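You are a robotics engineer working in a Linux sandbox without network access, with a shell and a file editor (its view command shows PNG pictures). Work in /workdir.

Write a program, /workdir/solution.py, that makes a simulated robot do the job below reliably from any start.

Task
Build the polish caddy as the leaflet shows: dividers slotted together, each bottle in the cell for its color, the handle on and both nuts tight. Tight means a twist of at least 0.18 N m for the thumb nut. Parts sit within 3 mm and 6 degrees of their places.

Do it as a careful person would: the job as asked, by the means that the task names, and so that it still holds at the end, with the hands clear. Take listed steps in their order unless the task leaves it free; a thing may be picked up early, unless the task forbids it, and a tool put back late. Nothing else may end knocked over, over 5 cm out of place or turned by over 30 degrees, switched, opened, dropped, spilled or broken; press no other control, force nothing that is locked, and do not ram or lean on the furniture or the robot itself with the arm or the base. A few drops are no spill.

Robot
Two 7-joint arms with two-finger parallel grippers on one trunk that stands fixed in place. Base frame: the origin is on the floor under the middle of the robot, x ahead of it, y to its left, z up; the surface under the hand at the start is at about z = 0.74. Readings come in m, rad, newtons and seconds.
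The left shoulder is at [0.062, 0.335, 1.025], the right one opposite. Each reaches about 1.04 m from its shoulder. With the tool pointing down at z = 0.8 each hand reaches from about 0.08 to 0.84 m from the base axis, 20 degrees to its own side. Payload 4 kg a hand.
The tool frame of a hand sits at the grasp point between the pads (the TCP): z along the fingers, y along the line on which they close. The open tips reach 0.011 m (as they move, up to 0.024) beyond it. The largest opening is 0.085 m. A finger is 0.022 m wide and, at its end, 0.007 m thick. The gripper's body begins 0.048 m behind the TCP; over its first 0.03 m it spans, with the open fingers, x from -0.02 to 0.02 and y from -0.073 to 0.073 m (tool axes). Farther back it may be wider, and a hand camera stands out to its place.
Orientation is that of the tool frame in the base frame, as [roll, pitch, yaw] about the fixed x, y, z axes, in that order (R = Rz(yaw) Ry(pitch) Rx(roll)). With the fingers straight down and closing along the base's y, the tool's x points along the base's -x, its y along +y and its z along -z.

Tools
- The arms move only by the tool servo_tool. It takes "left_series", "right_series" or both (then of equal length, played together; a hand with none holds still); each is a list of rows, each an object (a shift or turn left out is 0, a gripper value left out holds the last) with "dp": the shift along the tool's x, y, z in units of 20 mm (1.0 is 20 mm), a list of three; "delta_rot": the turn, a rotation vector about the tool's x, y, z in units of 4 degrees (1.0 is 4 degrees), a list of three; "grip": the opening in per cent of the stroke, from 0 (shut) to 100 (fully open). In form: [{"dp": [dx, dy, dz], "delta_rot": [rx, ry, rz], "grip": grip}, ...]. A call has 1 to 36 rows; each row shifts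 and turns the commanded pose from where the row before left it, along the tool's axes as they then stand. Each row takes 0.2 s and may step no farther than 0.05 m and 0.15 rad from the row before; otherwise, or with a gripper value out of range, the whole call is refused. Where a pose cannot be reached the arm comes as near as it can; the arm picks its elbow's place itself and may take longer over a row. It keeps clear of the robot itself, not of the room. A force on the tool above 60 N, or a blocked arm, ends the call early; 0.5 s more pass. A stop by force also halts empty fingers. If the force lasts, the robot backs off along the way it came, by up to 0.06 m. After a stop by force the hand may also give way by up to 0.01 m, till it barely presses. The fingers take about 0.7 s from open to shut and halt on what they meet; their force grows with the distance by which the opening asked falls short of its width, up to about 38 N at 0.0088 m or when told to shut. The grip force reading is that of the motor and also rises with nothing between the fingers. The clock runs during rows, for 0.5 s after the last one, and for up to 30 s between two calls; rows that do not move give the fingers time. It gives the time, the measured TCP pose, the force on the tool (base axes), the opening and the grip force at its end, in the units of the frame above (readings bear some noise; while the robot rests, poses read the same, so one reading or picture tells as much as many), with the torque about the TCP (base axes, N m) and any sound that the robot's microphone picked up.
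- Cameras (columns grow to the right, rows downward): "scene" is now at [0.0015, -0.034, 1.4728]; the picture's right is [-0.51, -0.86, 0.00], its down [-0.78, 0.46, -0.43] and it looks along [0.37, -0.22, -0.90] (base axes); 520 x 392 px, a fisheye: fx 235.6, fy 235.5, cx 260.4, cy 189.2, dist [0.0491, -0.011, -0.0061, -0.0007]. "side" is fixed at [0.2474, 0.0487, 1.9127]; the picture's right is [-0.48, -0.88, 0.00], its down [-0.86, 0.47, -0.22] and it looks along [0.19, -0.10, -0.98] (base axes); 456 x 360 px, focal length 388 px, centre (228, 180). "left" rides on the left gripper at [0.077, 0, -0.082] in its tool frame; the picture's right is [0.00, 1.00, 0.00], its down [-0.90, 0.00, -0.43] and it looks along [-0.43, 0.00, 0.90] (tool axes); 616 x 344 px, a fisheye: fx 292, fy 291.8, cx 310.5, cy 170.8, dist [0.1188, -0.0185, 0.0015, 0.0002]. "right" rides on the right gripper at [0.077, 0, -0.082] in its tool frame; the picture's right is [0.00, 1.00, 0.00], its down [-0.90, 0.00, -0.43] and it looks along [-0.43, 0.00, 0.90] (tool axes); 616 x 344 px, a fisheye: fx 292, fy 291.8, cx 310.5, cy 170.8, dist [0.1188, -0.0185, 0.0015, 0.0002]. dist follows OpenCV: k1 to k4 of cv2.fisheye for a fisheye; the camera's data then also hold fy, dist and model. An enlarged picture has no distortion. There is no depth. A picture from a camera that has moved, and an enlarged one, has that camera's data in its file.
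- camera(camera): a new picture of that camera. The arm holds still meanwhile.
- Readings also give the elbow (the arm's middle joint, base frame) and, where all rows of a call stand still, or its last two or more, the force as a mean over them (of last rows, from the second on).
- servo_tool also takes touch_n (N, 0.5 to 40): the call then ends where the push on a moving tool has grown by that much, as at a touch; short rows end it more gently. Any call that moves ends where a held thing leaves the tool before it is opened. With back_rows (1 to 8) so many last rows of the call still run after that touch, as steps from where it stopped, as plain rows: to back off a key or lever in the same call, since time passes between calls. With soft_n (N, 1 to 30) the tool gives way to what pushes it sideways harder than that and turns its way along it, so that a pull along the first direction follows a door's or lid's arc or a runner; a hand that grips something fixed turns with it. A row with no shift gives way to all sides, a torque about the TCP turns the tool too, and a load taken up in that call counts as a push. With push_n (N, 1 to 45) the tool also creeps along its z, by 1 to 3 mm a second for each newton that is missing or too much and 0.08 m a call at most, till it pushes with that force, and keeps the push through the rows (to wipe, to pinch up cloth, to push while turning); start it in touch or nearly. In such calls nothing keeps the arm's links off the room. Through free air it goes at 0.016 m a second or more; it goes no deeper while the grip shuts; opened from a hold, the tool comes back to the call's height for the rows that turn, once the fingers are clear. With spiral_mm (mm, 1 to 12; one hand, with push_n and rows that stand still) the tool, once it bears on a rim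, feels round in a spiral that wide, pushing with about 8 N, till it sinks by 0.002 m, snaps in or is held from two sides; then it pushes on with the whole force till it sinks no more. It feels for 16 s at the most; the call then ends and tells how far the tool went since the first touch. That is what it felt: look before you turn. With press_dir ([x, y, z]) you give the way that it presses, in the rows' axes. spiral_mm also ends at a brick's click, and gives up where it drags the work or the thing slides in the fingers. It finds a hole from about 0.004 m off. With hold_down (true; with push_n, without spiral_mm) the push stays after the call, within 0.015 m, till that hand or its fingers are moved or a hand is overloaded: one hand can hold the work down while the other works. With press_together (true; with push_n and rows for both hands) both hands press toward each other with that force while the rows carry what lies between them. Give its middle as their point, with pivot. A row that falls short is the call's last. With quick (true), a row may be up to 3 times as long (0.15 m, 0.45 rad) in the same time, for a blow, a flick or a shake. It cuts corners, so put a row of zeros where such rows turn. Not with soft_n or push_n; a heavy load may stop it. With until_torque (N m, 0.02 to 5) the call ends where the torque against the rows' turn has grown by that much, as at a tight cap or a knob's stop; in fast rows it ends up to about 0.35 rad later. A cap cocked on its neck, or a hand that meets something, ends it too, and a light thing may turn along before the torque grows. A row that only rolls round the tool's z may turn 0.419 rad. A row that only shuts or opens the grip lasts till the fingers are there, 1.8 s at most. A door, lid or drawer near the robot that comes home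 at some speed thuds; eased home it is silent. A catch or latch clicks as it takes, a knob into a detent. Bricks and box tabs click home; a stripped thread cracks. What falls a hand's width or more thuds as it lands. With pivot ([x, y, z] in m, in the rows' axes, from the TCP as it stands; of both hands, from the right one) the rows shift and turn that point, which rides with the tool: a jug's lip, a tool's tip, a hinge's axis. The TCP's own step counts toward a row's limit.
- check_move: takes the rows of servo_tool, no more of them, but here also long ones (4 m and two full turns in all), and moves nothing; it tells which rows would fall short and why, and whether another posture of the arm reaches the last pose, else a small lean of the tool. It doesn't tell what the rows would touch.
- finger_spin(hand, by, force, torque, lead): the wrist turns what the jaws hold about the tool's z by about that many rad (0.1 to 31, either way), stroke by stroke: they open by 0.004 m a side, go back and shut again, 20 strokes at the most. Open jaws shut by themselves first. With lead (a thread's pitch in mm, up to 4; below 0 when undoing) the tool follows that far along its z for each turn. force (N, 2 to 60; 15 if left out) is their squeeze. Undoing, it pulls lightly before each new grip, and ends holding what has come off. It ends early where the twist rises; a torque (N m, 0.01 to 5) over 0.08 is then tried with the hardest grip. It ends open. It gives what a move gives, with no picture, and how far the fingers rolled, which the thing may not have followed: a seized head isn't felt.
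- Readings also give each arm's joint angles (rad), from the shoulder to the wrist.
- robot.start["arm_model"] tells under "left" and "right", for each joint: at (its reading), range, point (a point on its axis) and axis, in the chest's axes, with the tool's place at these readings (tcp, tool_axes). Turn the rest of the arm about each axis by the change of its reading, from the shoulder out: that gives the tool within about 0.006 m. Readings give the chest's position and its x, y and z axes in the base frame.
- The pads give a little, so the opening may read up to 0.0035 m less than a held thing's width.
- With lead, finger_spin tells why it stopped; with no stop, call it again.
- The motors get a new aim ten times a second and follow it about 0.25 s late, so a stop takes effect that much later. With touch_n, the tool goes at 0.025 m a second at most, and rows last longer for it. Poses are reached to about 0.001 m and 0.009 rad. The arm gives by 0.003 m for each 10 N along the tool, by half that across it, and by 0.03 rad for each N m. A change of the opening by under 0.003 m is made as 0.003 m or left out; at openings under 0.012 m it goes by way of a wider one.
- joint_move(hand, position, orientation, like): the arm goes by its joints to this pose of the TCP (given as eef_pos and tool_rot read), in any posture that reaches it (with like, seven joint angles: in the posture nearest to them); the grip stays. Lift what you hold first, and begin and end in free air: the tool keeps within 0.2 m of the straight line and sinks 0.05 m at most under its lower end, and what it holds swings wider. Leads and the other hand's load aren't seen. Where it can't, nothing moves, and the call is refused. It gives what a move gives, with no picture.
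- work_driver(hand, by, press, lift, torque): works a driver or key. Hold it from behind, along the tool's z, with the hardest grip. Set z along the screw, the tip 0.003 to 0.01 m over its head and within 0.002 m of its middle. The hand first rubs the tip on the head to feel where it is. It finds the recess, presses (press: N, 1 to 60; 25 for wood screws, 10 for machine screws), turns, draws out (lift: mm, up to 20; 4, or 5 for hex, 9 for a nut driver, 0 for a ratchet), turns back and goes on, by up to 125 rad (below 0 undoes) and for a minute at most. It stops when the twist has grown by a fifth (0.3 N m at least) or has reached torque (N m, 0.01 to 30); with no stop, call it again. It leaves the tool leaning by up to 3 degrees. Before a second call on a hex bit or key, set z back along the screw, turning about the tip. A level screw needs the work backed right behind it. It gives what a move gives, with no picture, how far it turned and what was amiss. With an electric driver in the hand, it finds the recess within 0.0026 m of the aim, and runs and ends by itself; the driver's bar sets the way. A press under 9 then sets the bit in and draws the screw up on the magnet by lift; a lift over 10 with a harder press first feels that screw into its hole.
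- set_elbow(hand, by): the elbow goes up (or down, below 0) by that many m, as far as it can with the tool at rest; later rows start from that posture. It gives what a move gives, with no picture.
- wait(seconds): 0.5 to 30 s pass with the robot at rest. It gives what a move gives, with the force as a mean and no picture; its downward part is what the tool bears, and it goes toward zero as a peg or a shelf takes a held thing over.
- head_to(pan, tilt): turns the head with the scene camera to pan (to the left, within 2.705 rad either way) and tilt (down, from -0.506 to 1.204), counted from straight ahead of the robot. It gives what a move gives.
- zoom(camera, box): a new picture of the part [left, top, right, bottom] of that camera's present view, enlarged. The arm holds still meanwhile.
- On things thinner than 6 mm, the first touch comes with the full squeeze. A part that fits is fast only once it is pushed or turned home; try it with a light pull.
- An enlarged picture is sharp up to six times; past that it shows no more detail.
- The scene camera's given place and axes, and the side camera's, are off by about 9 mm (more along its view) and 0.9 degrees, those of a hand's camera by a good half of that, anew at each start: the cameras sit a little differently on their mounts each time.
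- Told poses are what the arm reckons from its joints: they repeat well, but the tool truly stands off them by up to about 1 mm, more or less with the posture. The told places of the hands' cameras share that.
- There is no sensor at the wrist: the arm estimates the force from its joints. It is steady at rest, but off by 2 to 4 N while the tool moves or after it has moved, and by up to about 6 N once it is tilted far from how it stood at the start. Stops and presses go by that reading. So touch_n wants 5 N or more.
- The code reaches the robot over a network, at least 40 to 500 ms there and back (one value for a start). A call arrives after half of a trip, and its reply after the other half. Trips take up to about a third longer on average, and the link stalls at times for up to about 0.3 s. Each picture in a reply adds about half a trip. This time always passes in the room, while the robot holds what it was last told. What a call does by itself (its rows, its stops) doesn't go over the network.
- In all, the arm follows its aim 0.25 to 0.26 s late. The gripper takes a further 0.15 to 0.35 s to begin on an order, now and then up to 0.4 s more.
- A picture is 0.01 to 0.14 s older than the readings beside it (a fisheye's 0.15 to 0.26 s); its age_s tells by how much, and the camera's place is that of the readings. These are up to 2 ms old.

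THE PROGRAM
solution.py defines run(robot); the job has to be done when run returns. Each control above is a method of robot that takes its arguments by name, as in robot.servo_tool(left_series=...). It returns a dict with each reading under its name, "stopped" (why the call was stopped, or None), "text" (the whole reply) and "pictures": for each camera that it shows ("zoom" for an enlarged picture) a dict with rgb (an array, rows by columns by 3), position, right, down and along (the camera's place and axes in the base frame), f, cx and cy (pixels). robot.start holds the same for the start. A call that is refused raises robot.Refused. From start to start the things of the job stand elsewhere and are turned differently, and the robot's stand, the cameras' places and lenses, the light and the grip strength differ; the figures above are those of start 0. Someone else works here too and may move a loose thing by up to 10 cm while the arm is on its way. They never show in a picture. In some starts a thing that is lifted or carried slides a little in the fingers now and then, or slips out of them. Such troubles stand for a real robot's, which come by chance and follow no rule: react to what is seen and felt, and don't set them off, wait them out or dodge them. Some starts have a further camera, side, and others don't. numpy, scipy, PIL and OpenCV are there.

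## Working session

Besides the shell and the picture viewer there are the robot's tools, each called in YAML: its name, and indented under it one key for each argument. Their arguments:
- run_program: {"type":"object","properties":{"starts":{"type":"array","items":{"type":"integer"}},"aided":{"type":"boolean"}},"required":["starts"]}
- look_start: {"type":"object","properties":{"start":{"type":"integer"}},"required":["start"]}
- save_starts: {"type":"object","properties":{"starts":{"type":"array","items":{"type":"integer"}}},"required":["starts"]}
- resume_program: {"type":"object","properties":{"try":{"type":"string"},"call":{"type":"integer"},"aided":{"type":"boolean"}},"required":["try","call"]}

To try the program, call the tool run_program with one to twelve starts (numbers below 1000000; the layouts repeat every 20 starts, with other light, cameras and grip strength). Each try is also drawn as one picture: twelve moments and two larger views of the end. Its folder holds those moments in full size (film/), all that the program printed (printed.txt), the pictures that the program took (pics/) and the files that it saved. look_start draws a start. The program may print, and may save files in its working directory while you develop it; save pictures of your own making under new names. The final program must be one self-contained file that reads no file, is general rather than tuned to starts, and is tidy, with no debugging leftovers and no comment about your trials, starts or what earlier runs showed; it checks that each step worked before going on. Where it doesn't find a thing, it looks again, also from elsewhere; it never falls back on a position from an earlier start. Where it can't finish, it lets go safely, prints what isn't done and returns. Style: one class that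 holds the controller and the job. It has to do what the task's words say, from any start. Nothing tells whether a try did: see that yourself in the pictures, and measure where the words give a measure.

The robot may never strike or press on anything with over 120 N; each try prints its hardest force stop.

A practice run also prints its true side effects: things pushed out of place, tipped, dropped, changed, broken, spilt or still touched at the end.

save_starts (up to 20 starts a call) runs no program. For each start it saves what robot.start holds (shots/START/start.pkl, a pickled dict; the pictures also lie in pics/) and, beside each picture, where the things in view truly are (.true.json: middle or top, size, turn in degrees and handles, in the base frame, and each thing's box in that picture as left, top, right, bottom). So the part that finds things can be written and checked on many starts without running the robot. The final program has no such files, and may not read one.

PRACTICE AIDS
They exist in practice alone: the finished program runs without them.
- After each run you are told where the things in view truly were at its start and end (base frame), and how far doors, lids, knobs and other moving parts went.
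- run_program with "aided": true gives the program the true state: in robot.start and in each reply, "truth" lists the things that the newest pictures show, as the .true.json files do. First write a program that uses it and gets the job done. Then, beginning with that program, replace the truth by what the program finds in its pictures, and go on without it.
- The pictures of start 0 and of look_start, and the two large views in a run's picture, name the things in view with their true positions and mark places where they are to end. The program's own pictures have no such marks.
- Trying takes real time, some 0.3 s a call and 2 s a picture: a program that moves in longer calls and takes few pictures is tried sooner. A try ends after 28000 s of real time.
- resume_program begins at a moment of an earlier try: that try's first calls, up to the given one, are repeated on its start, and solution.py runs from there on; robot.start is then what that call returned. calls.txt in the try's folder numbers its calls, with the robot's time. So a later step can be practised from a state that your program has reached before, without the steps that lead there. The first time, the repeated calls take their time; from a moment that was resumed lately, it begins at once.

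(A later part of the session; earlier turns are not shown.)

View /workdir/v/a.png

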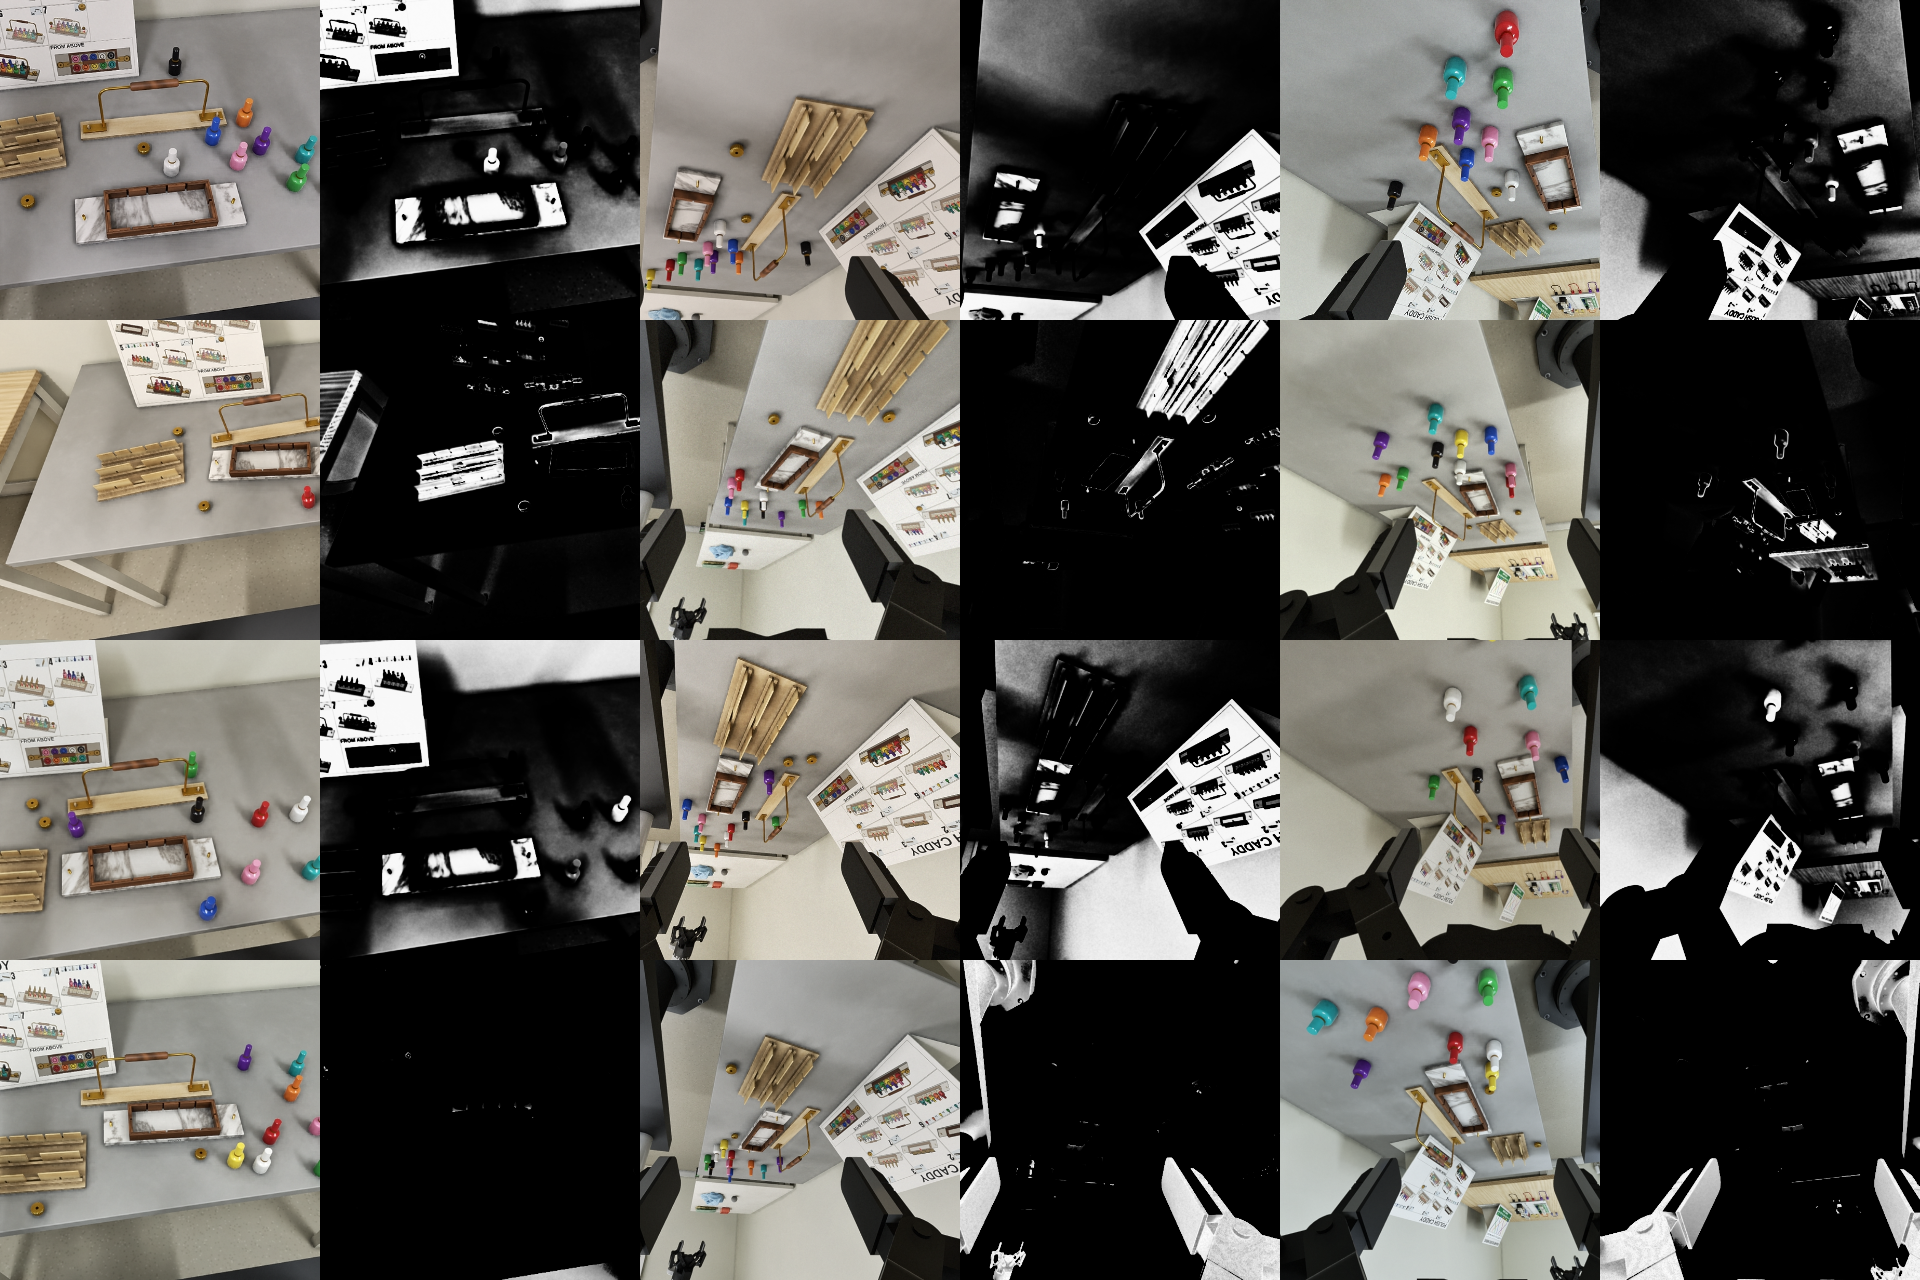

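```bash
cd /workdir; ls; ls src; cat src/a_head.py src/b_parts.py
```

```text
data
e1.py
e10.py
e2.py
e3.py
e4.py
e5.py
e6.py
e7.py
e8.py
e9.py
geo.py
he0.npy
he0b.npy
lib0.py
mos.py
off.py
pics
runs
shape.py
shots
solution.py
src
start0
t1.py
t10.py
t11.py
t2.py
t3.py
t4.py
t5.py
t6.py
t7.py
t8.py
t9.py
u1.py
u2.py
u3.py
u4.py
u5.py
u6.py
v
x1.py
a_head.py
b_parts.py
c_move.py
d_fit.py
e_find.py
"""Builds the polish caddy: dividers, bottles by colour, handle, two thumb nuts.

Every part is known as a few convex pieces. A part is located by fitting the outline of these
pieces to enlarged pictures; a held part is fitted together with the base that takes it, and the
hand is corrected until the two line up. Lengths are in metres, poses are 4 x 4 matrices.
"""
from functools import lru_cache
from types import SimpleNamespace as Record

import cv2
import numpy as np
from scipy.ndimage import gaussian_filter1d
from scipy.optimize import linear_sum_assignment
from scipy.spatial import ConvexHull
from scipy.spatial.transform import Rotation

MM, DEG = 1e-3, np.pi / 180
HANDS = ("left", "right")
TABLE = 0.74
UPPER_ARM, FOREARM, WRIST, STROKE = 0.4208, 0.3144, 0.3095, 0.085
TINT = np.array([[1, -0.5, 0.08], [0, 1, 0.08], [-1, -0.5, 0.08]])
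COLOURS = {  # as they look on a table of 140 grey
    "table": (140, 140, 140), "marble": (190, 190, 195), "paper": (195, 195, 195), "robot": (30, 30, 30),
    "walnut": (100, 66, 50), "groove": (30, 22, 18), "wood": (162, 141, 106), "brass": (125, 90, 26),
    "pink": (181, 118, 153), "purple": (74, 35, 116), "blue": (35, 62, 151), "white": (197, 196, 203),
    "black": (19, 18, 18), "red": (137, 30, 31), "orange": (178, 97, 45), "yellow": (193, 174, 67),
    "green": (52, 128, 59), "teal": (38, 135, 141)}
MAP_X, MAP_Y = np.arange(0, 1.2, MM), np.arange(-1, 0.9, MM)
MARGINS = (1, 3, 5, 8, 12)  # mm of room round the hand
BACK_ROW = ("pink", "purple", "blue", "white", "black")  # from the left, as seen from the base's FRONT print
FRONT_ROW = ("red", "orange", "yellow", "green", "teal")


def pose(position=(0, 0, 0), turn=(0, 0, 0)):
    """A pose from a position and a rotation vector or matrix."""
    matrix = np.eye(4)
    matrix[:3, :3] = turn if np.ndim(turn) == 2 else Rotation.from_rotvec(turn).as_matrix()
    matrix[:3, 3] = position
    return matrix


def place(frame, points):
    return np.asarray(points, float) @ frame[:3, :3].T + frame[:3, 3]


def between(first, second):
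    """Shift and rotation vector that lead from one pose to another, in the first one's axes."""
    step = np.linalg.inv(first) @ second
    return np.r_[step[:3, 3], Rotation.from_matrix(step[:3, :3]).as_rotvec()]


def wrap(angle, period=2 * np.pi):
    return (angle + period / 2) % period - period / 2


def bearing(vector):
    return np.arctan2(vector[1], vector[0])


def piece(stuff, points):
    """A convex piece of one material."""
    points = np.asarray(points, float)
    planes = np.unique(np.round(ConvexHull(points).equations, 6), axis=0)
    return Record(stuff=stuff, points=points, planes=planes)


def block(stuff, xs, ys, zs, bevel=0.0):
    """A box with bevelled edges, from its ranges in mm."""
    ends = np.sort([xs, ys, zs], axis=1)
    inset = [bevel * (1 - np.eye(3)[k]) for k in range(3 if bevel else 1)]
    corners = [ends[[0, 1, 2], side] + (1 - 2 * np.array(side)) * cut
               for side in np.ndindex(2, 2, 2) for cut in inset]
    return piece(stuff, np.array(corners) * MM)


def lathe(stuff, profile, start=(0, 0, 0), axis=(0, 0, 1), sides=28):
    """A turned piece, from (radius, distance along the axis) pairs in mm."""
    axis = np.array(axis) / np.linalg.norm(axis)
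    across = np.linalg.svd(axis[None])[2][1:]
    angles = np.arange(sides) * 2 * np.pi / sides
    ring = np.c_[np.cos(angles), np.sin(angles)] @ across
    return piece(stuff, np.vstack([start + radius * ring + along * axis for radius, along in profile]) * MM)


def rod(stuff, radius, start, end, sides=16):
    axis = np.subtract(end, start)
    return lathe(stuff, [(radius, 0), (radius, np.linalg.norm(axis))], start, axis, sides)


def stance(position, heading, lean=(0, 0, 0)):
    """A tool pose: fingers down and the camera side at a heading, then leaned by a rotation vector."""
    return pose(position, (Rotation.from_rotvec(lean) * Rotation.from_euler("xz", (np.pi, heading))).as_matrix())


def attitude(tool):
    """Heading and lean of a tool pose."""
    axis = np.array([tool[1, 2], -tool[0, 2], 0])
    lean = axis / max(np.linalg.norm(axis), 1e-9) * np.arctan2(np.linalg.norm(axis), -tool[2, 2])
    return bearing(Rotation.from_rotvec(-lean).apply(tool[:3, 0])), lean


def camera_pose(picture):
    axes = np.column_stack([picture[key] for key in ("right", "down", "along")])
    return pose(picture["position"], Rotation.from_matrix(axes).as_matrix())


def relief(things, xs, ys):
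    """The height of the things' tops above the table, over a grid."""
    heights = np.zeros((len(xs), len(ys)), np.float32)
    for thing in things:
        for part in thing.pieces:
            points, (a, b, c, d) = place(thing.pose, part.points), (part.planes @ np.linalg.inv(thing.pose)).T
            i, j = (slice(*np.searchsorted(line, (ends.min(), ends.max()))) for line, ends in zip((xs, ys), points.T))
            c = np.where(np.abs(c) < 1e-9, 1e-9, c)
            cut = -(a * xs[i, None, None] + b * ys[j, None] + d) / c
            top, bottom = np.where(c > 0, cut, np.inf).min(2), np.where(c > 0, -np.inf, cut).max(2)
            heights[i, j] = np.maximum(heights[i, j], np.where(top > bottom, top - TABLE, 0))
    return heights


def widen(image, cells):
    return cv2.dilate(image, cv2.getStructuringElement(cv2.MORPH_ELLIPSE, (2 * cells + 1,) * 2))


def moved(pieces, frame):
    return [Record(stuff=part.stuff, points=place(frame, part.points), planes=part.planes @ np.linalg.inv(frame))
            for part in pieces]


def play(shift, turn):
    """How far a pose may be off along (mm) and about (degrees) its own axes."""
    return np.r_[np.broadcast_to(shift, 3) * MM, np.broadcast_to(turn, 3) * DEG]


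def cloud(pieces, spacing):
    """Points on the surfaces of the pieces."""
    clouds = []
    for part in pieces:
        lines = [np.linspace(ends.min(), ends.max(), int(np.ptp(ends) / spacing) + 2) for ends in part.points.T]
        grid = np.stack(np.meshgrid(*lines), 3).reshape(-1, 3)
        depth = (grid @ part.planes[:, :3].T + part.planes[:, 3]).max(1)
        clouds.append(grid[(depth < 0.3 * MM) & (depth > -0.7 * spacing)])
    return np.vstack(clouds)


def lifted(frame, height):
    return pose((0, 0, height)) @ frame


def spins(count, span=2 * np.pi, first=0.0):
    """Poses turned about z in even steps."""
    return [pose(turn=(0, 0, first + span * k / count)) for k in range(count)]


def base_pieces():
    """Marble plate with its walnut frame and two studs; x runs along it, the front is at -y."""
    pieces = [block("marble", (-168, 168), (-47.5, 47.5), (0, 14), 0.5)]
    for side in (-1, 1):
        pieces.append(block("walnut", (-107.5, 107.5), (43.5 * side, 47.5 * side), (14, 38), 0.4))
        pieces.append(block("walnut", (103.5 * side, 107.5 * side), (-43.5, 43.5), (14, 38), 0.4))
        for ends in ((-103.5, -62), (-58, -22), (-18, 18), (22, 58), (62, 103.5)):
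            pieces.append(block("walnut", ends, (38.7 * side, 43.5 * side), (14, 38), 0.4))
        for ends in ((-38.5, -2), (2, 38.5)):
            pieces.append(block("walnut", (98.6 * side, 103.5 * side), ends, (14, 38), 0.4))
        pieces += [block("groove", (x - 2, x + 2), (43.3 * side, 43.5 * side), (14, 37)) for x in (-60, -20, 20, 60)]
        pieces.append(block("groove", (103.3 * side, 103.5 * side), (-2, 2), (14, 37)))
        pieces.append(lathe("brass", [(2.9, 14), (2.9, 30), (1.9, 31)], (150 * side, 0, 0)))
    return pieces


def leaflet_pieces():
    """A sheet that leans back toward +y."""
    corners = [(x, y + back, z) for x in (-210, 210) for y, z in ((0, 2), (151, 264)) for back in (0, 2)]
    return [piece("paper", np.array(corners) * MM)]


def rack_pieces():
    rails = [block("wood", (-105, 105), (row + 2 * side, row + 8 * side), (8, 20), 0.4)
             for row in (-50, 0, 50) for side in (-1, 1)]
    return [block("wood", (-110, 110), (-70, 70), (0, 8), 0.4)] + rails


def strip_pieces():
    pegs = [rod("wood", 3, (x, 0, 8), (x, 0, 20)) for x in (-150, 150)]
    return [block("wood", (-170, 170), (-25, 25), (0, 8), 0.4)] + pegs


def long_divider_pieces():
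    pieces = [block("wood", (-103, 103), (-1.5, 1.5), (0, 19))]
    for left, right in ((-103, -62), (-58, -22), (-18, 18), (22, 58), (62, 103)):
        corners = [(left, 19), (right, 19), (left, 35.5), (right, 35.5),
                   (left + 1.8 * (left > -100), 38), (right - 1.8 * (right < 100), 38)]
        pieces.append(piece("wood", [np.array([x, y, z]) * MM for x, z in corners for y in (-1.5, 1.5)]))
    return pieces


def short_divider_pieces():
    legs = [block("wood", (2 * side, 43 * side), (-1.5, 1.5), (0, 19)) for side in (-1, 1)]
    return legs + [block("wood", (-43, 43), (-1.5, 1.5), (19, 38))]


def bottle_pieces(colour):
    return [lathe(colour, [(13.5, 0), (15.8, 1.2), (16.5, 3.5), (16.5, 34), (14.5, 38), (8.6, 42)]),
            lathe("brass", [(8.6, 42), (8.6, 47)]), lathe(colour, [(8.6, 47), (8, 76), (7, 77)])]


def handle_pieces():
    pieces = [lathe("walnut", [(7, -50), (8.9, -48), (8.9, 48), (7, 50)], (0, 0, 125), (1, 0, 0))]
    bend = [(96 + 20 * np.cos(a), 105 + 20 * np.sin(a)) for a in np.linspace(0, np.pi / 2, 4)]
    line = np.array([(x, 0, z) for x, z in [(116, 4)] + bend + [(50, 125)]])
    for side in (-1, 1):
        pieces.append(block("brass", (110.3 * side, 163.5 * side), (-10.9, 10.9), (0, 4), 0.3))
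        pieces += [rod("brass", 2.8, a * (side, 1, 1), b * (side, 1, 1)) for a, b in zip(line, line[1:])]
    return pieces


def nut_pieces():
    return [lathe("brass", [(7.8, 0), (7.8, 5)]), lathe("brass", [(12.3, 5), (13.3, 6), (13.3, 15), (12.3, 16)])]


def gripper_pieces(width):
    """The hand in its tool frame, at this opening."""
    gap = width / 2 / MM
    tip = np.sqrt(57 ** 2 - (gap - 5.5) ** 2) - 32.5
    pieces = [block("robot", (-20, 20), (-73, 73), (-90, -48)), block("robot", (-36, 36), (-38, 38), (-140, -80)),
              block("robot", (-58, 97), (-17, 17), (-124, -85)), block("robot", (-46, 46), (-46, 46), (-300, -140))]
    for side in (-1, 1):
        for half, thick, span in ((11.5, 7.5, (tip - 6, tip)), (11.5, 14, (tip - 38, tip - 6)), (20, 38, (-48, tip - 36))):
            pieces.append(block("robot", (-half, half), (gap * side, (gap + thick) * side), span))
    return pieces


@lru_cache(maxsize=None)
def hand_cloud(width):
    return np.vstack([cloud([part], max(3 * MM, np.ptp(part.points, axis=0).max() / 18)) for part in gripper_pieces(width)])


def grasp(point, pad, pitch=0, roll=0):
    """The tool's pose in a part's frame: the pads, this far (mm) beyond the TCP, meet a point of the part."""
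    lean = pose(turn=(roll * DEG, 0, 0)) @ pose(turn=(0, pitch * DEG, 0))
    return stance(np.multiply(point, MM), 0) @ lean @ pose((0, 0, -pad * MM))


def make_parts():
    """The parts in the leaflet's order.

    goal: the part's pose on the base. depth: how far it slides in. slack: how far off it may come down.
    width and opening: of the fingers when they hold it and when they come for it.
    """
    def part(name, kind, pieces, goal, turn=0.0, **more):
        return Record(name=name, kind=kind, pieces=pieces, goal=pose(np.multiply(goal, MM), (0, 0, turn)),
                      seat=None, play=play((15, 15, 0), (0, 0, 3)), **more)

    pitches = range(-40, 41, 10)
    divider = dict(symmetries=spins(2), depth=24 * MM, slack=0.3 * MM, width=3 * MM, opening=24 * MM)
    parts = [part("long divider", "divider", long_divider_pieces(), (0, 0, 14), **divider,
                  grasps=[grasp((40, 0, 29), 14, pitch) for pitch in pitches])]
    parts += [part(f"short divider {k + 1}", "divider", short_divider_pieces(), (x, 0, 14), np.pi / 2, **divider,
                   grasps=[grasp((along, 0, 29), 14, pitch) for along in (-19, 19) for pitch in pitches])
              for k, x in enumerate((-60, -20, 20, 60))]
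    parts += [part(f"{colour} bottle", "bottle", bottle_pieces(colour), (40 * k - 80, y, 14),
                   symmetries=spins(24), depth=38 * MM, slack=0.8 * MM, width=16.6 * MM, opening=50 * MM,
                   grasps=[grasp((0, 0, 64), 13, pitch) for pitch in (-30, -15, 0, 10, 20, 30, 40, 50)])
              for row, y in ((BACK_ROW, 20), (FRONT_ROW, -20)) for k, colour in enumerate(row)]
    parts.append(part("handle", "handle", handle_pieces(), (0, 0, 14),
                      symmetries=spins(2), depth=17 * MM, slack=0.5 * MM, width=17.6 * MM, opening=50 * MM,
                      grasps=[grasp((0, 0, 125), 8, pitch, roll) for pitch in (-20, 0, 20) for roll in (-20, 0, 20)]))
    parts += [part(f"nut {k + 1}", "nut", nut_pieces(), (x, 0, 18), turn,
                   symmetries=spins(24), depth=13 * MM, slack=0.4 * MM, width=26.2 * MM, opening=55 * MM,
                   grasps=[grasp((0, 0, 11.5), 18, -15)])
              for k, (x, turn) in enumerate(((150, 0), (-150, np.pi)))]
    return parts
```

```bash
cd /workdir; cat src/c_move.py src/d_fit.py src/e_find.py
```

```text
class CaddyBuilder:
    def __init__(self, robot):
        self.robot, self.state = robot, robot.start
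        self.parts = make_parts()
        self.things, self.held = {}, {}
        self.lenses = dict(robot.start["pictures"])
        self.mounts = {hand: np.linalg.inv(self.tool(hand)) @ camera_pose(self.lenses[hand]) for hand in HANDS}
        self.mounts["scene"] = pose()
        self.shoulders, self.senses = {}, {}
        for hand in HANDS:
            arm = robot.start["arm_model"][hand]
            self.shoulders[hand] = np.add(arm["point"][1], robot.start["chest position"])
            self.senses[hand] = -np.sign(np.dot(arm["axis"][6], arm["tool_axes"][2]))

    # ---- Moving the arms ----

    def call(self, control, **arguments):
        reply = getattr(self.robot, control)(**arguments)
        if "left_eef_pos" in reply:
            self.state = reply
            for hand, grip in self.held.items():
                grip.part.pose = self.tool(hand) @ grip.hold
        return reply

    def tool(self, hand):
        return pose(self.state[hand + "_eef_pos"], Rotation.from_euler("xyz", self.state[hand + "_tool_rot"]).as_matrix())

    def outward(self, hand, tool):
        """From the shoulder to the wrist."""
        return place(tool, (0, 0, -WRIST)) - self.shoulders[hand]

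    def twist(self, hand, tool):
        """Roughly the angle of the last joint at this pose."""
        return wrap(attitude(tool)[0] - bearing(self.outward(hand, tool)))

    def reaches(self, hand, tool):
        span = self.outward(hand, tool)
        length = np.linalg.norm(span)
        if not 0.3 < length < UPPER_ARM + FOREARM - 0.018:
            return False
        slope = np.arcsin(span[2] / length) - np.arccos((length ** 2 + FOREARM ** 2 - UPPER_ARM ** 2) / (2 * length * FOREARM))
        forearm = np.r_[np.cos(slope) * span[:2] / np.hypot(*span[:2]), np.sin(slope)]
        return forearm @ tool[:3, 2] > np.cos(108 * DEG)

    def within_reach(self, hand, tool):
        """This pose, drawn toward the shoulder as far as needed."""
        for _ in range(50):
            if self.reaches(hand, tool):
                break
            span = self.outward(hand, tool) * (1, 1, 0)
            tool = pose(span * (-0.01 if np.linalg.norm(span) > 0.35 else 0.01) / np.linalg.norm(span)) @ tool
        return tool

    def follow(self, hand, poses, **options):
        """Leads the tool through these poses; tells whether nothing stopped it."""
        poses = [self.tool(hand)] + list(poses)
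        steps = [between(a, b) for a, b in zip(poses, poses[1:])]
        rows = [{"dp": (step[:3] / 0.02).tolist(), "delta_rot": (step[3:] / (4 * DEG)).tolist()} for step in steps]
        for first in range(0, len(rows), 36):
            if self.call("servo_tool", **{hand + "_series": rows[first:first + 36]}, **options)["stopped"]:
                return False
        return True

    def move(self, hand, goal, stride=0.03, **options):
        """Straight to a pose."""
        start = self.tool(hand)
        step = between(start, goal)
        count = int(max(np.linalg.norm(step[:3]) / stride, np.linalg.norm(step[3:]) / 0.12)) + 1
        return self.follow(hand, [start @ pose(*np.split(step * k / count, 2)) for k in range(1, count + 1)], **options)

    def swing(self, hand, goal):
        """Poses from here to the goal, turning the way that keeps the last joint in its range."""
        start = self.tool(hand)
        (heading, lean), (_, new_lean) = attitude(start), attitude(goal)
        joint = self.senses[hand] * self.state[hand + "_joint angles"][6]
        turn = self.twist(hand, goal) - joint - wrap(self.twist(hand, start) - joint)
        turn += wrap(bearing(self.outward(hand, goal)) - bearing(self.outward(hand, start)))
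        shift = goal[:3, 3] - start[:3, 3]
        count = int(max(np.linalg.norm(shift) / 0.04, (abs(turn) + np.linalg.norm(new_lean - lean)) / 0.14)) + 1
        return [stance(start[:3, 3] + shift * t, heading + turn * t, lean + (new_lean - lean) * t)
                for t in np.linspace(0, 1, count + 1)]

    def grip(self, hand, width):
        """Drives the fingers to an opening and gives the one that they reach."""
        rows = [{"grip": float(np.clip(width / STROKE * 100, 0, 100))}]
        return self.call("servo_tool", **{hand + "_series": rows})[hand + "_width"]

    def vantage(self, hand, point, side, tilt, distance):
        """The tool pose from which the hand's camera looks at a point, from a side (a bearing) and tilted off the vertical."""
        toward = np.array([np.cos(side) * np.sin(tilt), np.sin(side) * np.sin(tilt), np.cos(tilt)])
        squint = np.arccos(self.mounts[hand][2, 2])
        tool = stance((0, 0, 0), side, (tilt - squint) * np.array([-np.sin(side), np.cos(side), 0]))
        return self.within_reach(hand, pose(point + distance * toward - place(tool, self.mounts[hand][:3, 3])) @ tool)

    def rest_pose(self, hand):
        """Beside the work, with the camera on the middle of the table."""
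        middle = np.array([0.5, -0.05, TABLE])
        away = np.array([0.3, 0.6 if hand == "left" else -0.62, 1.15]) - middle
        return self.vantage(hand, middle, bearing(away), np.arccos(away[2] / np.linalg.norm(away)), np.linalg.norm(away))

    def terrain(self, without, margins):
        """Height maps in mm of everything but one thing, grown by each of these margins."""
        heights = relief([thing for thing in self.things.values() if thing is not without], MAP_X, MAP_Y) / MM
        return [widen(np.uint8(np.minimum(heights + (heights > 0) * margin / 2, 255)), margin) for margin in margins]

    @staticmethod
    def headroom(heights, points):
        """How far the lowest of these points stays above a height map."""
        cells = np.clip((points[:, :2] - (MAP_X[0], MAP_Y[0])) / MM, 0, np.subtract(heights.shape, 1)).astype(int)
        return (points[:, 2] - TABLE - heights[cells[:, 0], cells[:, 1]] * MM).min()

    def travel(self, hand, goal):
        """Straight up, over everything in the way and straight down to the goal."""
        grip = self.held.get(hand)
        points = hand_cloud(round(self.state[hand + "_width"], 3))
        if grip:
            points = np.vstack([points, place(grip.hold, cloud(grip.part.pieces, 4 * MM))])
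        heights = np.maximum(self.terrain(grip and grip.part, [20])[0], 80)
        path = self.swing(hand, goal)
        level = max(tool[2, 3] - self.headroom(heights, place(tool, points)) for tool in path) + 8 * MM
        path = [self.within_reach(hand, lifted(tool, max(level - tool[2, 3], 0))) for tool in path]
        return ((level < self.tool(hand)[2, 3] or self.move(hand, path[0])) and self.follow(hand, path[1:])
                and (level < goal[2, 3] or self.move(hand, goal)))

    def rest(self, hand):
        goal = self.rest_pose(hand)
        if np.linalg.norm(between(self.tool(hand), goal)[:3]) > 0.02:
            self.travel(hand, goal)

    # ---- Taking pictures ----

    def camera(self, name):
        return (camera_pose(self.lenses[name]) if name == "scene" else self.tool(name)) @ self.mounts[name]

    def look(self, name, points, margin):
        """An enlarged picture of these points and of this much around them."""
        lens = self.lenses[name]
        local = place(np.linalg.inv(self.camera(name)), np.reshape(points, (-1, 3)))
        aside = np.maximum(np.linalg.norm(local[:, :2], axis=1, keepdims=True), 1e-9)
        angle = np.minimum(np.arctan2(aside, local[:, 2:]), 1.3)
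        angle *= 1 + (lens.get("dist", 0) * angle ** np.array([2, 4, 6, 8])).sum(1, keepdims=True)
        uv = (lens["cx"], lens["cy"]) + lens["f"] * angle * local[:, :2] / aside
        border, size = lens["f"] * margin / np.linalg.norm(local, axis=1, keepdims=True), np.array(lens["rgb"].shape[1::-1])
        low, high = np.clip([(uv - border).min(0), (uv + border).max(0)], 0, size)
        span = int(np.clip((high - low).max(), size[0] / 7, size[1]))
        corner = np.clip(np.round((low + high - span) / 2), 0, size - span).astype(int)
        picture = self.call("zoom", camera=name, box=[*corner.tolist(), *(corner + span).tolist()])["pictures"]["zoom"]
        return Record(name=name, rgb=picture["rgb"], f=picture["f"], centre=np.array([picture["cx"], picture["cy"]]),
                      blur=max(1.0, picture["f"] / lens["f"] / 6), pose=self.camera(name), play=play(3, 0.3), mount=None,
                      arms=[Record(pose=self.tool(hand), pieces=gripper_pieces(self.state[hand + "_width"])) for hand in HANDS])

    # ---- Fitting models to pictures ----

    @staticmethod
    def pixels(view, points):
        """Picture positions and depths of base-frame points."""
        local = (np.asarray(points) - view.pose[:3, 3]) @ view.pose[:3, :3]
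        return view.centre + view.f * local[..., :2] / np.maximum(local[..., 2:], 1e-3), local[..., 2]

    @staticmethod
    def sample(image, uv):
        uv = np.asarray(uv, np.float32)
        return cv2.remap(image, uv[..., 0], uv[..., 1], cv2.INTER_LINEAR, borderMode=cv2.BORDER_REPLICATE)

    @staticmethod
    def tint(rgb):
        """Two hue measures and a damped brightness; their steps depend little on light and shadow."""
        return np.log(np.maximum(rgb, 0) + 12) @ TINT

    def solids(self, view, things):
        """The pieces of these things that reach into the picture."""
        found, size = [], view.rgb.shape[1::-1]
        for thing in things:
            for part in thing.pieces:
                uv, depth = self.pixels(view, place(thing.pose, part.points))
                low, high = uv.min(0), uv.max(0)
                if depth.max() > 0.01 and (high > 0).all() and (low < size).all():
                    found.append(Record(thing=thing, part=part, uv=uv, depth=depth, low=low, high=high))
        return found

    @staticmethod
    def nearest(view, uv, solids):
        """For each picture point the index of the solid seen there (-1 for the table) and its depth."""
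        rays = np.c_[(uv - view.centre) / view.f, np.ones(len(uv))]
        depth = (TABLE - 2 * MM - view.pose[2, 3]) / np.minimum(rays @ view.pose[2, :3], -1e-3)
        index = np.full(len(uv), -1)
        for k, solid in enumerate(solids):
            close = np.flatnonzero(((uv >= solid.low) & (uv <= solid.high)).all(1))
            if len(close):
                planes = solid.part.planes @ np.linalg.inv(solid.thing.pose) @ view.pose
                slope = rays[close] @ planes[:, :3].T
                cut = -planes[:, 3] / np.where(np.abs(slope) < 1e-9, 1e-9, slope)
                enter = np.where(slope < 0, cut, 0).max(1)
                hit = (enter > 0.01) & (enter < np.minimum(np.where(slope < 0, np.inf, cut).min(1), depth[close]))
                depth[close[hit]], index[close[hit]] = enter[hit], k
        return index, depth

    def outline(self, view, things, scenery):
        """Visible points on the outlines of the things, with normals and the step in tint to expect."""
        solids = self.solids(view, things + scenery + view.arms)
        size, rows = np.array(view.rgb.shape[1::-1]), []
        for k, solid in enumerate(solids):
            owner = [i for i, thing in enumerate(things) if thing is solid.thing]
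            if not owner or solid.depth.min() < 0.01:
                continue
            ring = cv2.convexHull(solid.uv.astype(np.float32), returnPoints=False)[:, 0]
            a, b = ring, np.roll(ring, -1)
            sides = solid.uv[b] - solid.uv[a]
            lengths = np.linalg.norm(sides, axis=1) + 1e-9
            marks = np.r_[0, np.cumsum(lengths)]
            at = np.arange(1, marks[-1], min(4.0, marks[-1] / 24))
            side = np.searchsorted(marks, at, "right") - 1
            share = ((at - marks[side]) / lengths[side])[:, None]
            uv = solid.uv[a[side]] + share * sides[side]
            near, far = (1 - share) / solid.depth[a[side], None], share / solid.depth[b[side], None]
            points = (near * solid.part.points[a[side]] + far * solid.part.points[b[side]]) / (near + far)
            normals = sides[side] @ [[0, -1], [1, 0]] / lengths[side, None]
            row = np.c_[points, uv, normals, np.tile([owner[0], k], (len(at), 1)), 1 / (near + far)]
            rows.append(row[((uv > 4) & (uv < size - 5)).all(1)])
        rows = np.vstack(rows + [np.zeros((0, 10))])
        uv, normals, own = rows[:, 3:5], rows[:, 5:7], rows[:, 8].astype(int)
        index, depth = self.nearest(view, np.vstack([uv + d * normals for d in (-1, 1.5, 4)]), solids)
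        inner, outer, beyond = index.reshape(3, -1)
        trust = np.where(depth.reshape(3, -1)[1] - rows[:, 9] < 3 * MM, 0.2, 1.0)  # edges in contact lie in shadow
        stuffs = np.array([solid.part.stuff for solid in solids] + ["table"])
        tints = self.tint(np.array([COLOURS[stuff] for stuff in stuffs], float))
        step = tints[outer] - tints[own]
        keep = (inner == own) & (stuffs[outer] == stuffs[beyond]) & (stuffs[outer] != "robot")
        keep &= np.linalg.norm(step, axis=1) > 0.06
        return Record(points=rows[keep, :3], uv=uv[keep], normals=normals[keep], step=step[keep],
                      owner=rows[keep, 7].astype(int), trust=trust[keep], view=view)

    def profiles(self, edge, things, reach):
        """How well the picture shows the expected step at each offset along the outline's normals."""
        view = edge.view
        depth = np.median(self.pixels(view, self.spots(edge, things))[1])
        stride = max(0.5, reach * view.f / depth / 20)
        count = int(max(reach * view.f / depth, 2.5) / stride)
        width = max(view.blur, 0.8 * stride) / stride
        margin = int(3 * width) + 1
        offsets = np.arange(-count - margin, count + margin + 1) * stride
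        image = cv2.GaussianBlur(view.rgb.astype(np.float32), (0, 0), max(0.6, 0.5 * stride))
        colours = self.sample(image, edge.uv[:, None] + edge.normals[:, None] * offsets[:, None])
        wanted = edge.step / (edge.step ** 2).sum(1, keepdims=True)
        level = np.einsum("nsc,nc->ns", self.tint(colours), wanted)
        response = gaussian_filter1d(level, width, axis=1, order=1) * width * np.sqrt(2 * np.pi)
        return offsets[margin:-margin], response[:, margin:-margin]

    @staticmethod
    def spots(edge, things):
        poses = np.array([thing.pose for thing in things])[edge.owner]
        return np.einsum("nij,nj->ni", poses[:, :3, :3], edge.points) + poses[:, :3, 3]

    def slopes(self, edge, things):
        """Outline points in the base frame, their pixels, and how a shift moves those along the normals."""
        view, spots = edge.view, self.spots(edge, things)
        uv, depth = self.pixels(view, spots)
        lean = -(edge.normals * (uv - view.centre)).sum(1)
        return spots, uv, np.c_[edge.normals * view.f, lean] / depth[:, None] @ view.pose[:3, :3].T

    @staticmethod
    def leverage(frame, spots, slopes):
        """Pixel motion for each of the six small motions of a frame."""
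        return np.hstack([slopes @ frame[:3, :3], np.cross(spots - frame[:3, 3], slopes) @ frame[:3, :3]])

    def match(self, edge, things, reach):
        """Sets, for each outline point, the picture edge that it belongs to and that edge's strength."""
        offsets, response = self.profiles(edge, things, reach)
        peak = (response[:, 1:-1] >= response[:, :-2]) & (response[:, 1:-1] > response[:, 2:])
        merit = peak * np.minimum(response[:, 1:-1], 0.8) * (1 - 0.5 * (offsets[1:-1] / offsets[-1]) ** 2)
        best, rows = merit.argmax(1) + 1, np.arange(len(merit))
        before, top, after = (response[rows, best + k] for k in (-1, 0, 1))
        shift = np.clip(0.5 * (before - after) / np.minimum(before - 2 * top + after, -1e-9), -1, 1)
        edge.target = edge.uv + edge.normals * (offsets[best] + shift * (offsets[1] - offsets[0]))[:, None]
        edge.strength = np.clip(merit[rows, best - 1] / 0.3 - 0.3, 0, 1)

    def fit(self, views, things, scenery, reaches, mounts=()):
        """Moves things and views (and camera mounts) within their play until the outlines lie on the pictures' edges.

        Leaves in each thing the number of its outline points in view and the share of them that are matched.
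        """
        items = things + views + list(mounts)
        starts = [item.pose.copy() for item in items]
        stiffness = np.concatenate([1 / np.maximum(item.play, 1e-7) ** 2 for item in items])
        own = np.zeros((len(items), 6))
        for reach in reaches:
            edges = [edge for edge in (self.outline(view, things, scenery) for view in views) if len(edge.uv)]
            for edge in edges:
                self.match(edge, things, reach)
            for loosen in (1.0, 0.6, 0.35, 0.35):
                matrix, pull = np.diag(stiffness), -stiffness * own.ravel()
                for edge in edges:
                    spots, uv, slopes = self.slopes(edge, things)
                    scale = np.linalg.norm(slopes, axis=1)
                    edge.miss = ((edge.target - uv) * edge.normals).sum(1)
                    edge.noise = np.hypot(0.5 * edge.view.blur, 0.1 * MM * scale)
                    spread = np.hypot(edge.noise, 0.4 * loosen * reach * scale)
                    weight = edge.trust * edge.strength / (3 * spread) ** 2 / (1 + (edge.miss / spread) ** 2) ** 2
                    jacobian = np.zeros((len(uv), len(items), 6))
                    for k, item in enumerate(items):
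                        if k < len(things):
                            jacobian[:, k] = self.leverage(item.pose, spots, slopes) * (edge.owner == k)[:, None]
                        elif item is edge.view or item is edge.view.mount:
                            jacobian[:, k] = -self.leverage(edge.view.pose, spots, slopes)
                    jacobian = jacobian.reshape(len(uv), -1)
                    matrix += jacobian.T @ (jacobian * weight[:, None])
                    pull += jacobian.T @ (edge.miss * weight)
                own += np.linalg.solve(matrix, pull).reshape(-1, 6)
                for item, start, motion in zip(items, starts, own):
                    shared = sum(own[k] for k, other in enumerate(items) if other is getattr(item, "mount", None))
                    item.pose = start @ pose(*np.split(motion + shared, 2))
        for k, thing in enumerate(things):
            trust = [edge.trust * (edge.owner == k) for edge in edges]
            good = [edge.strength * (np.abs(edge.miss) < 3 * edge.noise) for edge in edges]
            thing.seen = sum(t.sum() for t in trust)
            thing.match = sum(t @ g for t, g in zip(trust, good)) / max(thing.seen, 1)
        return edges

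    # ---- Finding things on the table ----

    def likeness(self, view, stuff):
        """For each pixel, how much it looks like this material and unlike the table."""
        if not hasattr(view, "tints"):
            uv = np.mgrid[10:view.rgb.shape[1]:20, 10:view.rgb.shape[0]:20].reshape(2, -1).T
            index, depth = self.nearest(view, uv, self.solids(view, list(self.things.values()) + view.arms))
            spots = place(view.pose, np.c_[(uv - view.centre) / view.f, np.ones(len(uv))] * depth[:, None])
            bare = (index < 0) & (np.abs(spots[:, :2] - (0.55, -0.1)) < (0.35, 0.65)).all(1)
            grey = np.median(view.rgb[uv[:, 1], uv[:, 0]][bare if bare.sum() > 20 else slice(None)], axis=0)
            view.tints = self.tint(cv2.GaussianBlur(view.rgb, (0, 0), 0.8) * 140.0 / np.maximum(grey, 20)).astype(np.float32)
        own, *rivals = ((view.tints - self.tint(np.array(COLOURS[name], float))) ** 2
                        for name in [stuff] + [name for name in ("table", "walnut") if name != stuff])
        nearer = np.min([(rival - own) @ np.array([0.12, 0.08, 0.03]) ** -2 for rival in rivals], axis=0)
        return np.float32(np.exp(-0.5 * own @ np.array([0.35, 0.16, 0.16]) ** -2) * (0.5 + 0.5 * np.tanh(nearer / 4)))

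    def candidates(self, views, thing, postures, others):
        """The poses on the table in which the thing's colours agree best with the pictures."""
        cell, pad = 4 * MM, 64
        xs, ys = np.arange(0.14, 0.98, cell), np.arange(-0.85, 0.7, cell)
        images, layers, found = {}, {}, []

        def layer(stuff, level):
            """The likeness to a material over the grid at one height, as a mean over the views that show it."""
            if (stuff, level) not in layers:
                total, shown = np.zeros((2, len(xs), len(ys)), np.float32)
                for k, view in enumerate(views):
                    if (stuff, k) not in images:
                        images[stuff, k] = self.likeness(view, stuff)
                    uv, depth = self.pixels(view, np.stack(np.broadcast_arrays(xs[:, None], ys, TABLE + level * cell), 2))
                    inside = ((uv > 0) & (uv < view.rgb.shape[1::-1])).all(2) & (depth > 0.05)
                    total += self.sample(images[stuff, k], uv) * inside
                    shown += inside
                layers[stuff, level] = np.pad(total / np.maximum(shown, 1), pad, "edge")
            return layers[stuff, level]

        def agreement(stuff, marks):
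            marks = np.random.default_rng(0).permutation(marks)[:64] + (pad, pad, 0)
            return sum(layer(stuff, level)[i:i + len(xs), j:j + len(ys)] for i, j, level in marks) / len(marks)

        clouds = {stuff: cloud([part for part in thing.pieces if part.stuff == stuff], cell)
                  for stuff in {part.stuff for part in thing.pieces}}
        clouds = {stuff: points for stuff, points in clouds.items() if len(points) > 0.15 * sum(map(len, clouds.values()))}
        free = relief(others, xs, ys) < MM
        for posture in postures:
            marks = {stuff: np.round(place(posture, points) / cell).astype(int) for stuff, points in clouds.items()}
            marks = {stuff: points[points[:, 2] * cell < 0.08] for stuff, points in marks.items()}
            footprint = np.zeros((2 * pad, 2 * pad), np.uint8)
            footprint[tuple(np.vstack(list(marks.values()))[:, :2].T + pad)] = 1
            around = np.argwhere(widen(footprint, 6) > widen(footprint, 3)) - pad
            around = np.pad(around, ((0, 0), (0, 1)))
            score = free * np.prod([np.maximum(agreement(stuff, points) - np.maximum(agreement(stuff, around) - 0.15, 0) * 1.5, 0)
                                    for stuff, points in marks.items()], axis=0) ** (1 / len(marks))
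            peaks = np.argwhere((score >= cv2.dilate(score, np.ones((9, 9)))) & (score > 0.15))
            found += [(score[i, j], pose((xs[i], ys[j], TABLE)) @ posture) for i, j in peaks]
        best = []
        for _, frame in sorted(found, key=lambda entry: -entry[0]):
            if len(best) < 6 and all(np.linalg.norm(frame[:2, 3] - other[:2, 3]) > 0.025 for other in best):
                best.append(frame)
        return best

    def settle(self, views, thing, frame, others, reach):
        """A copy of the thing, fitted to the pictures from this pose on."""
        trial = Record(pieces=thing.pieces, pose=frame, play=thing.play)
        views = [Record(**vars(view)) for view in views]
        self.fit(views, [trial], others, np.geomspace(reach, 1.5 * MM, 5))
        return trial

    def locate(self, views, thing, postures, least=0.55):
        """Searches the table for a thing and notes it where it fits best."""
        others = [other for other in self.things.values() if other is not thing and getattr(other, "on", None) is not thing]
        best = Record(match=least)
        for frame in self.candidates(views, thing, postures, others):
            trial = self.settle(views, thing, frame, others, 14 * MM)
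            if trial.seen > 20 and trial.match > best.match:
                best = trial
            if best.match > 0.72:
                break
        if best.match > least:
            thing.pose, self.things[thing.name] = best.pose, thing
        return best.match > least
```

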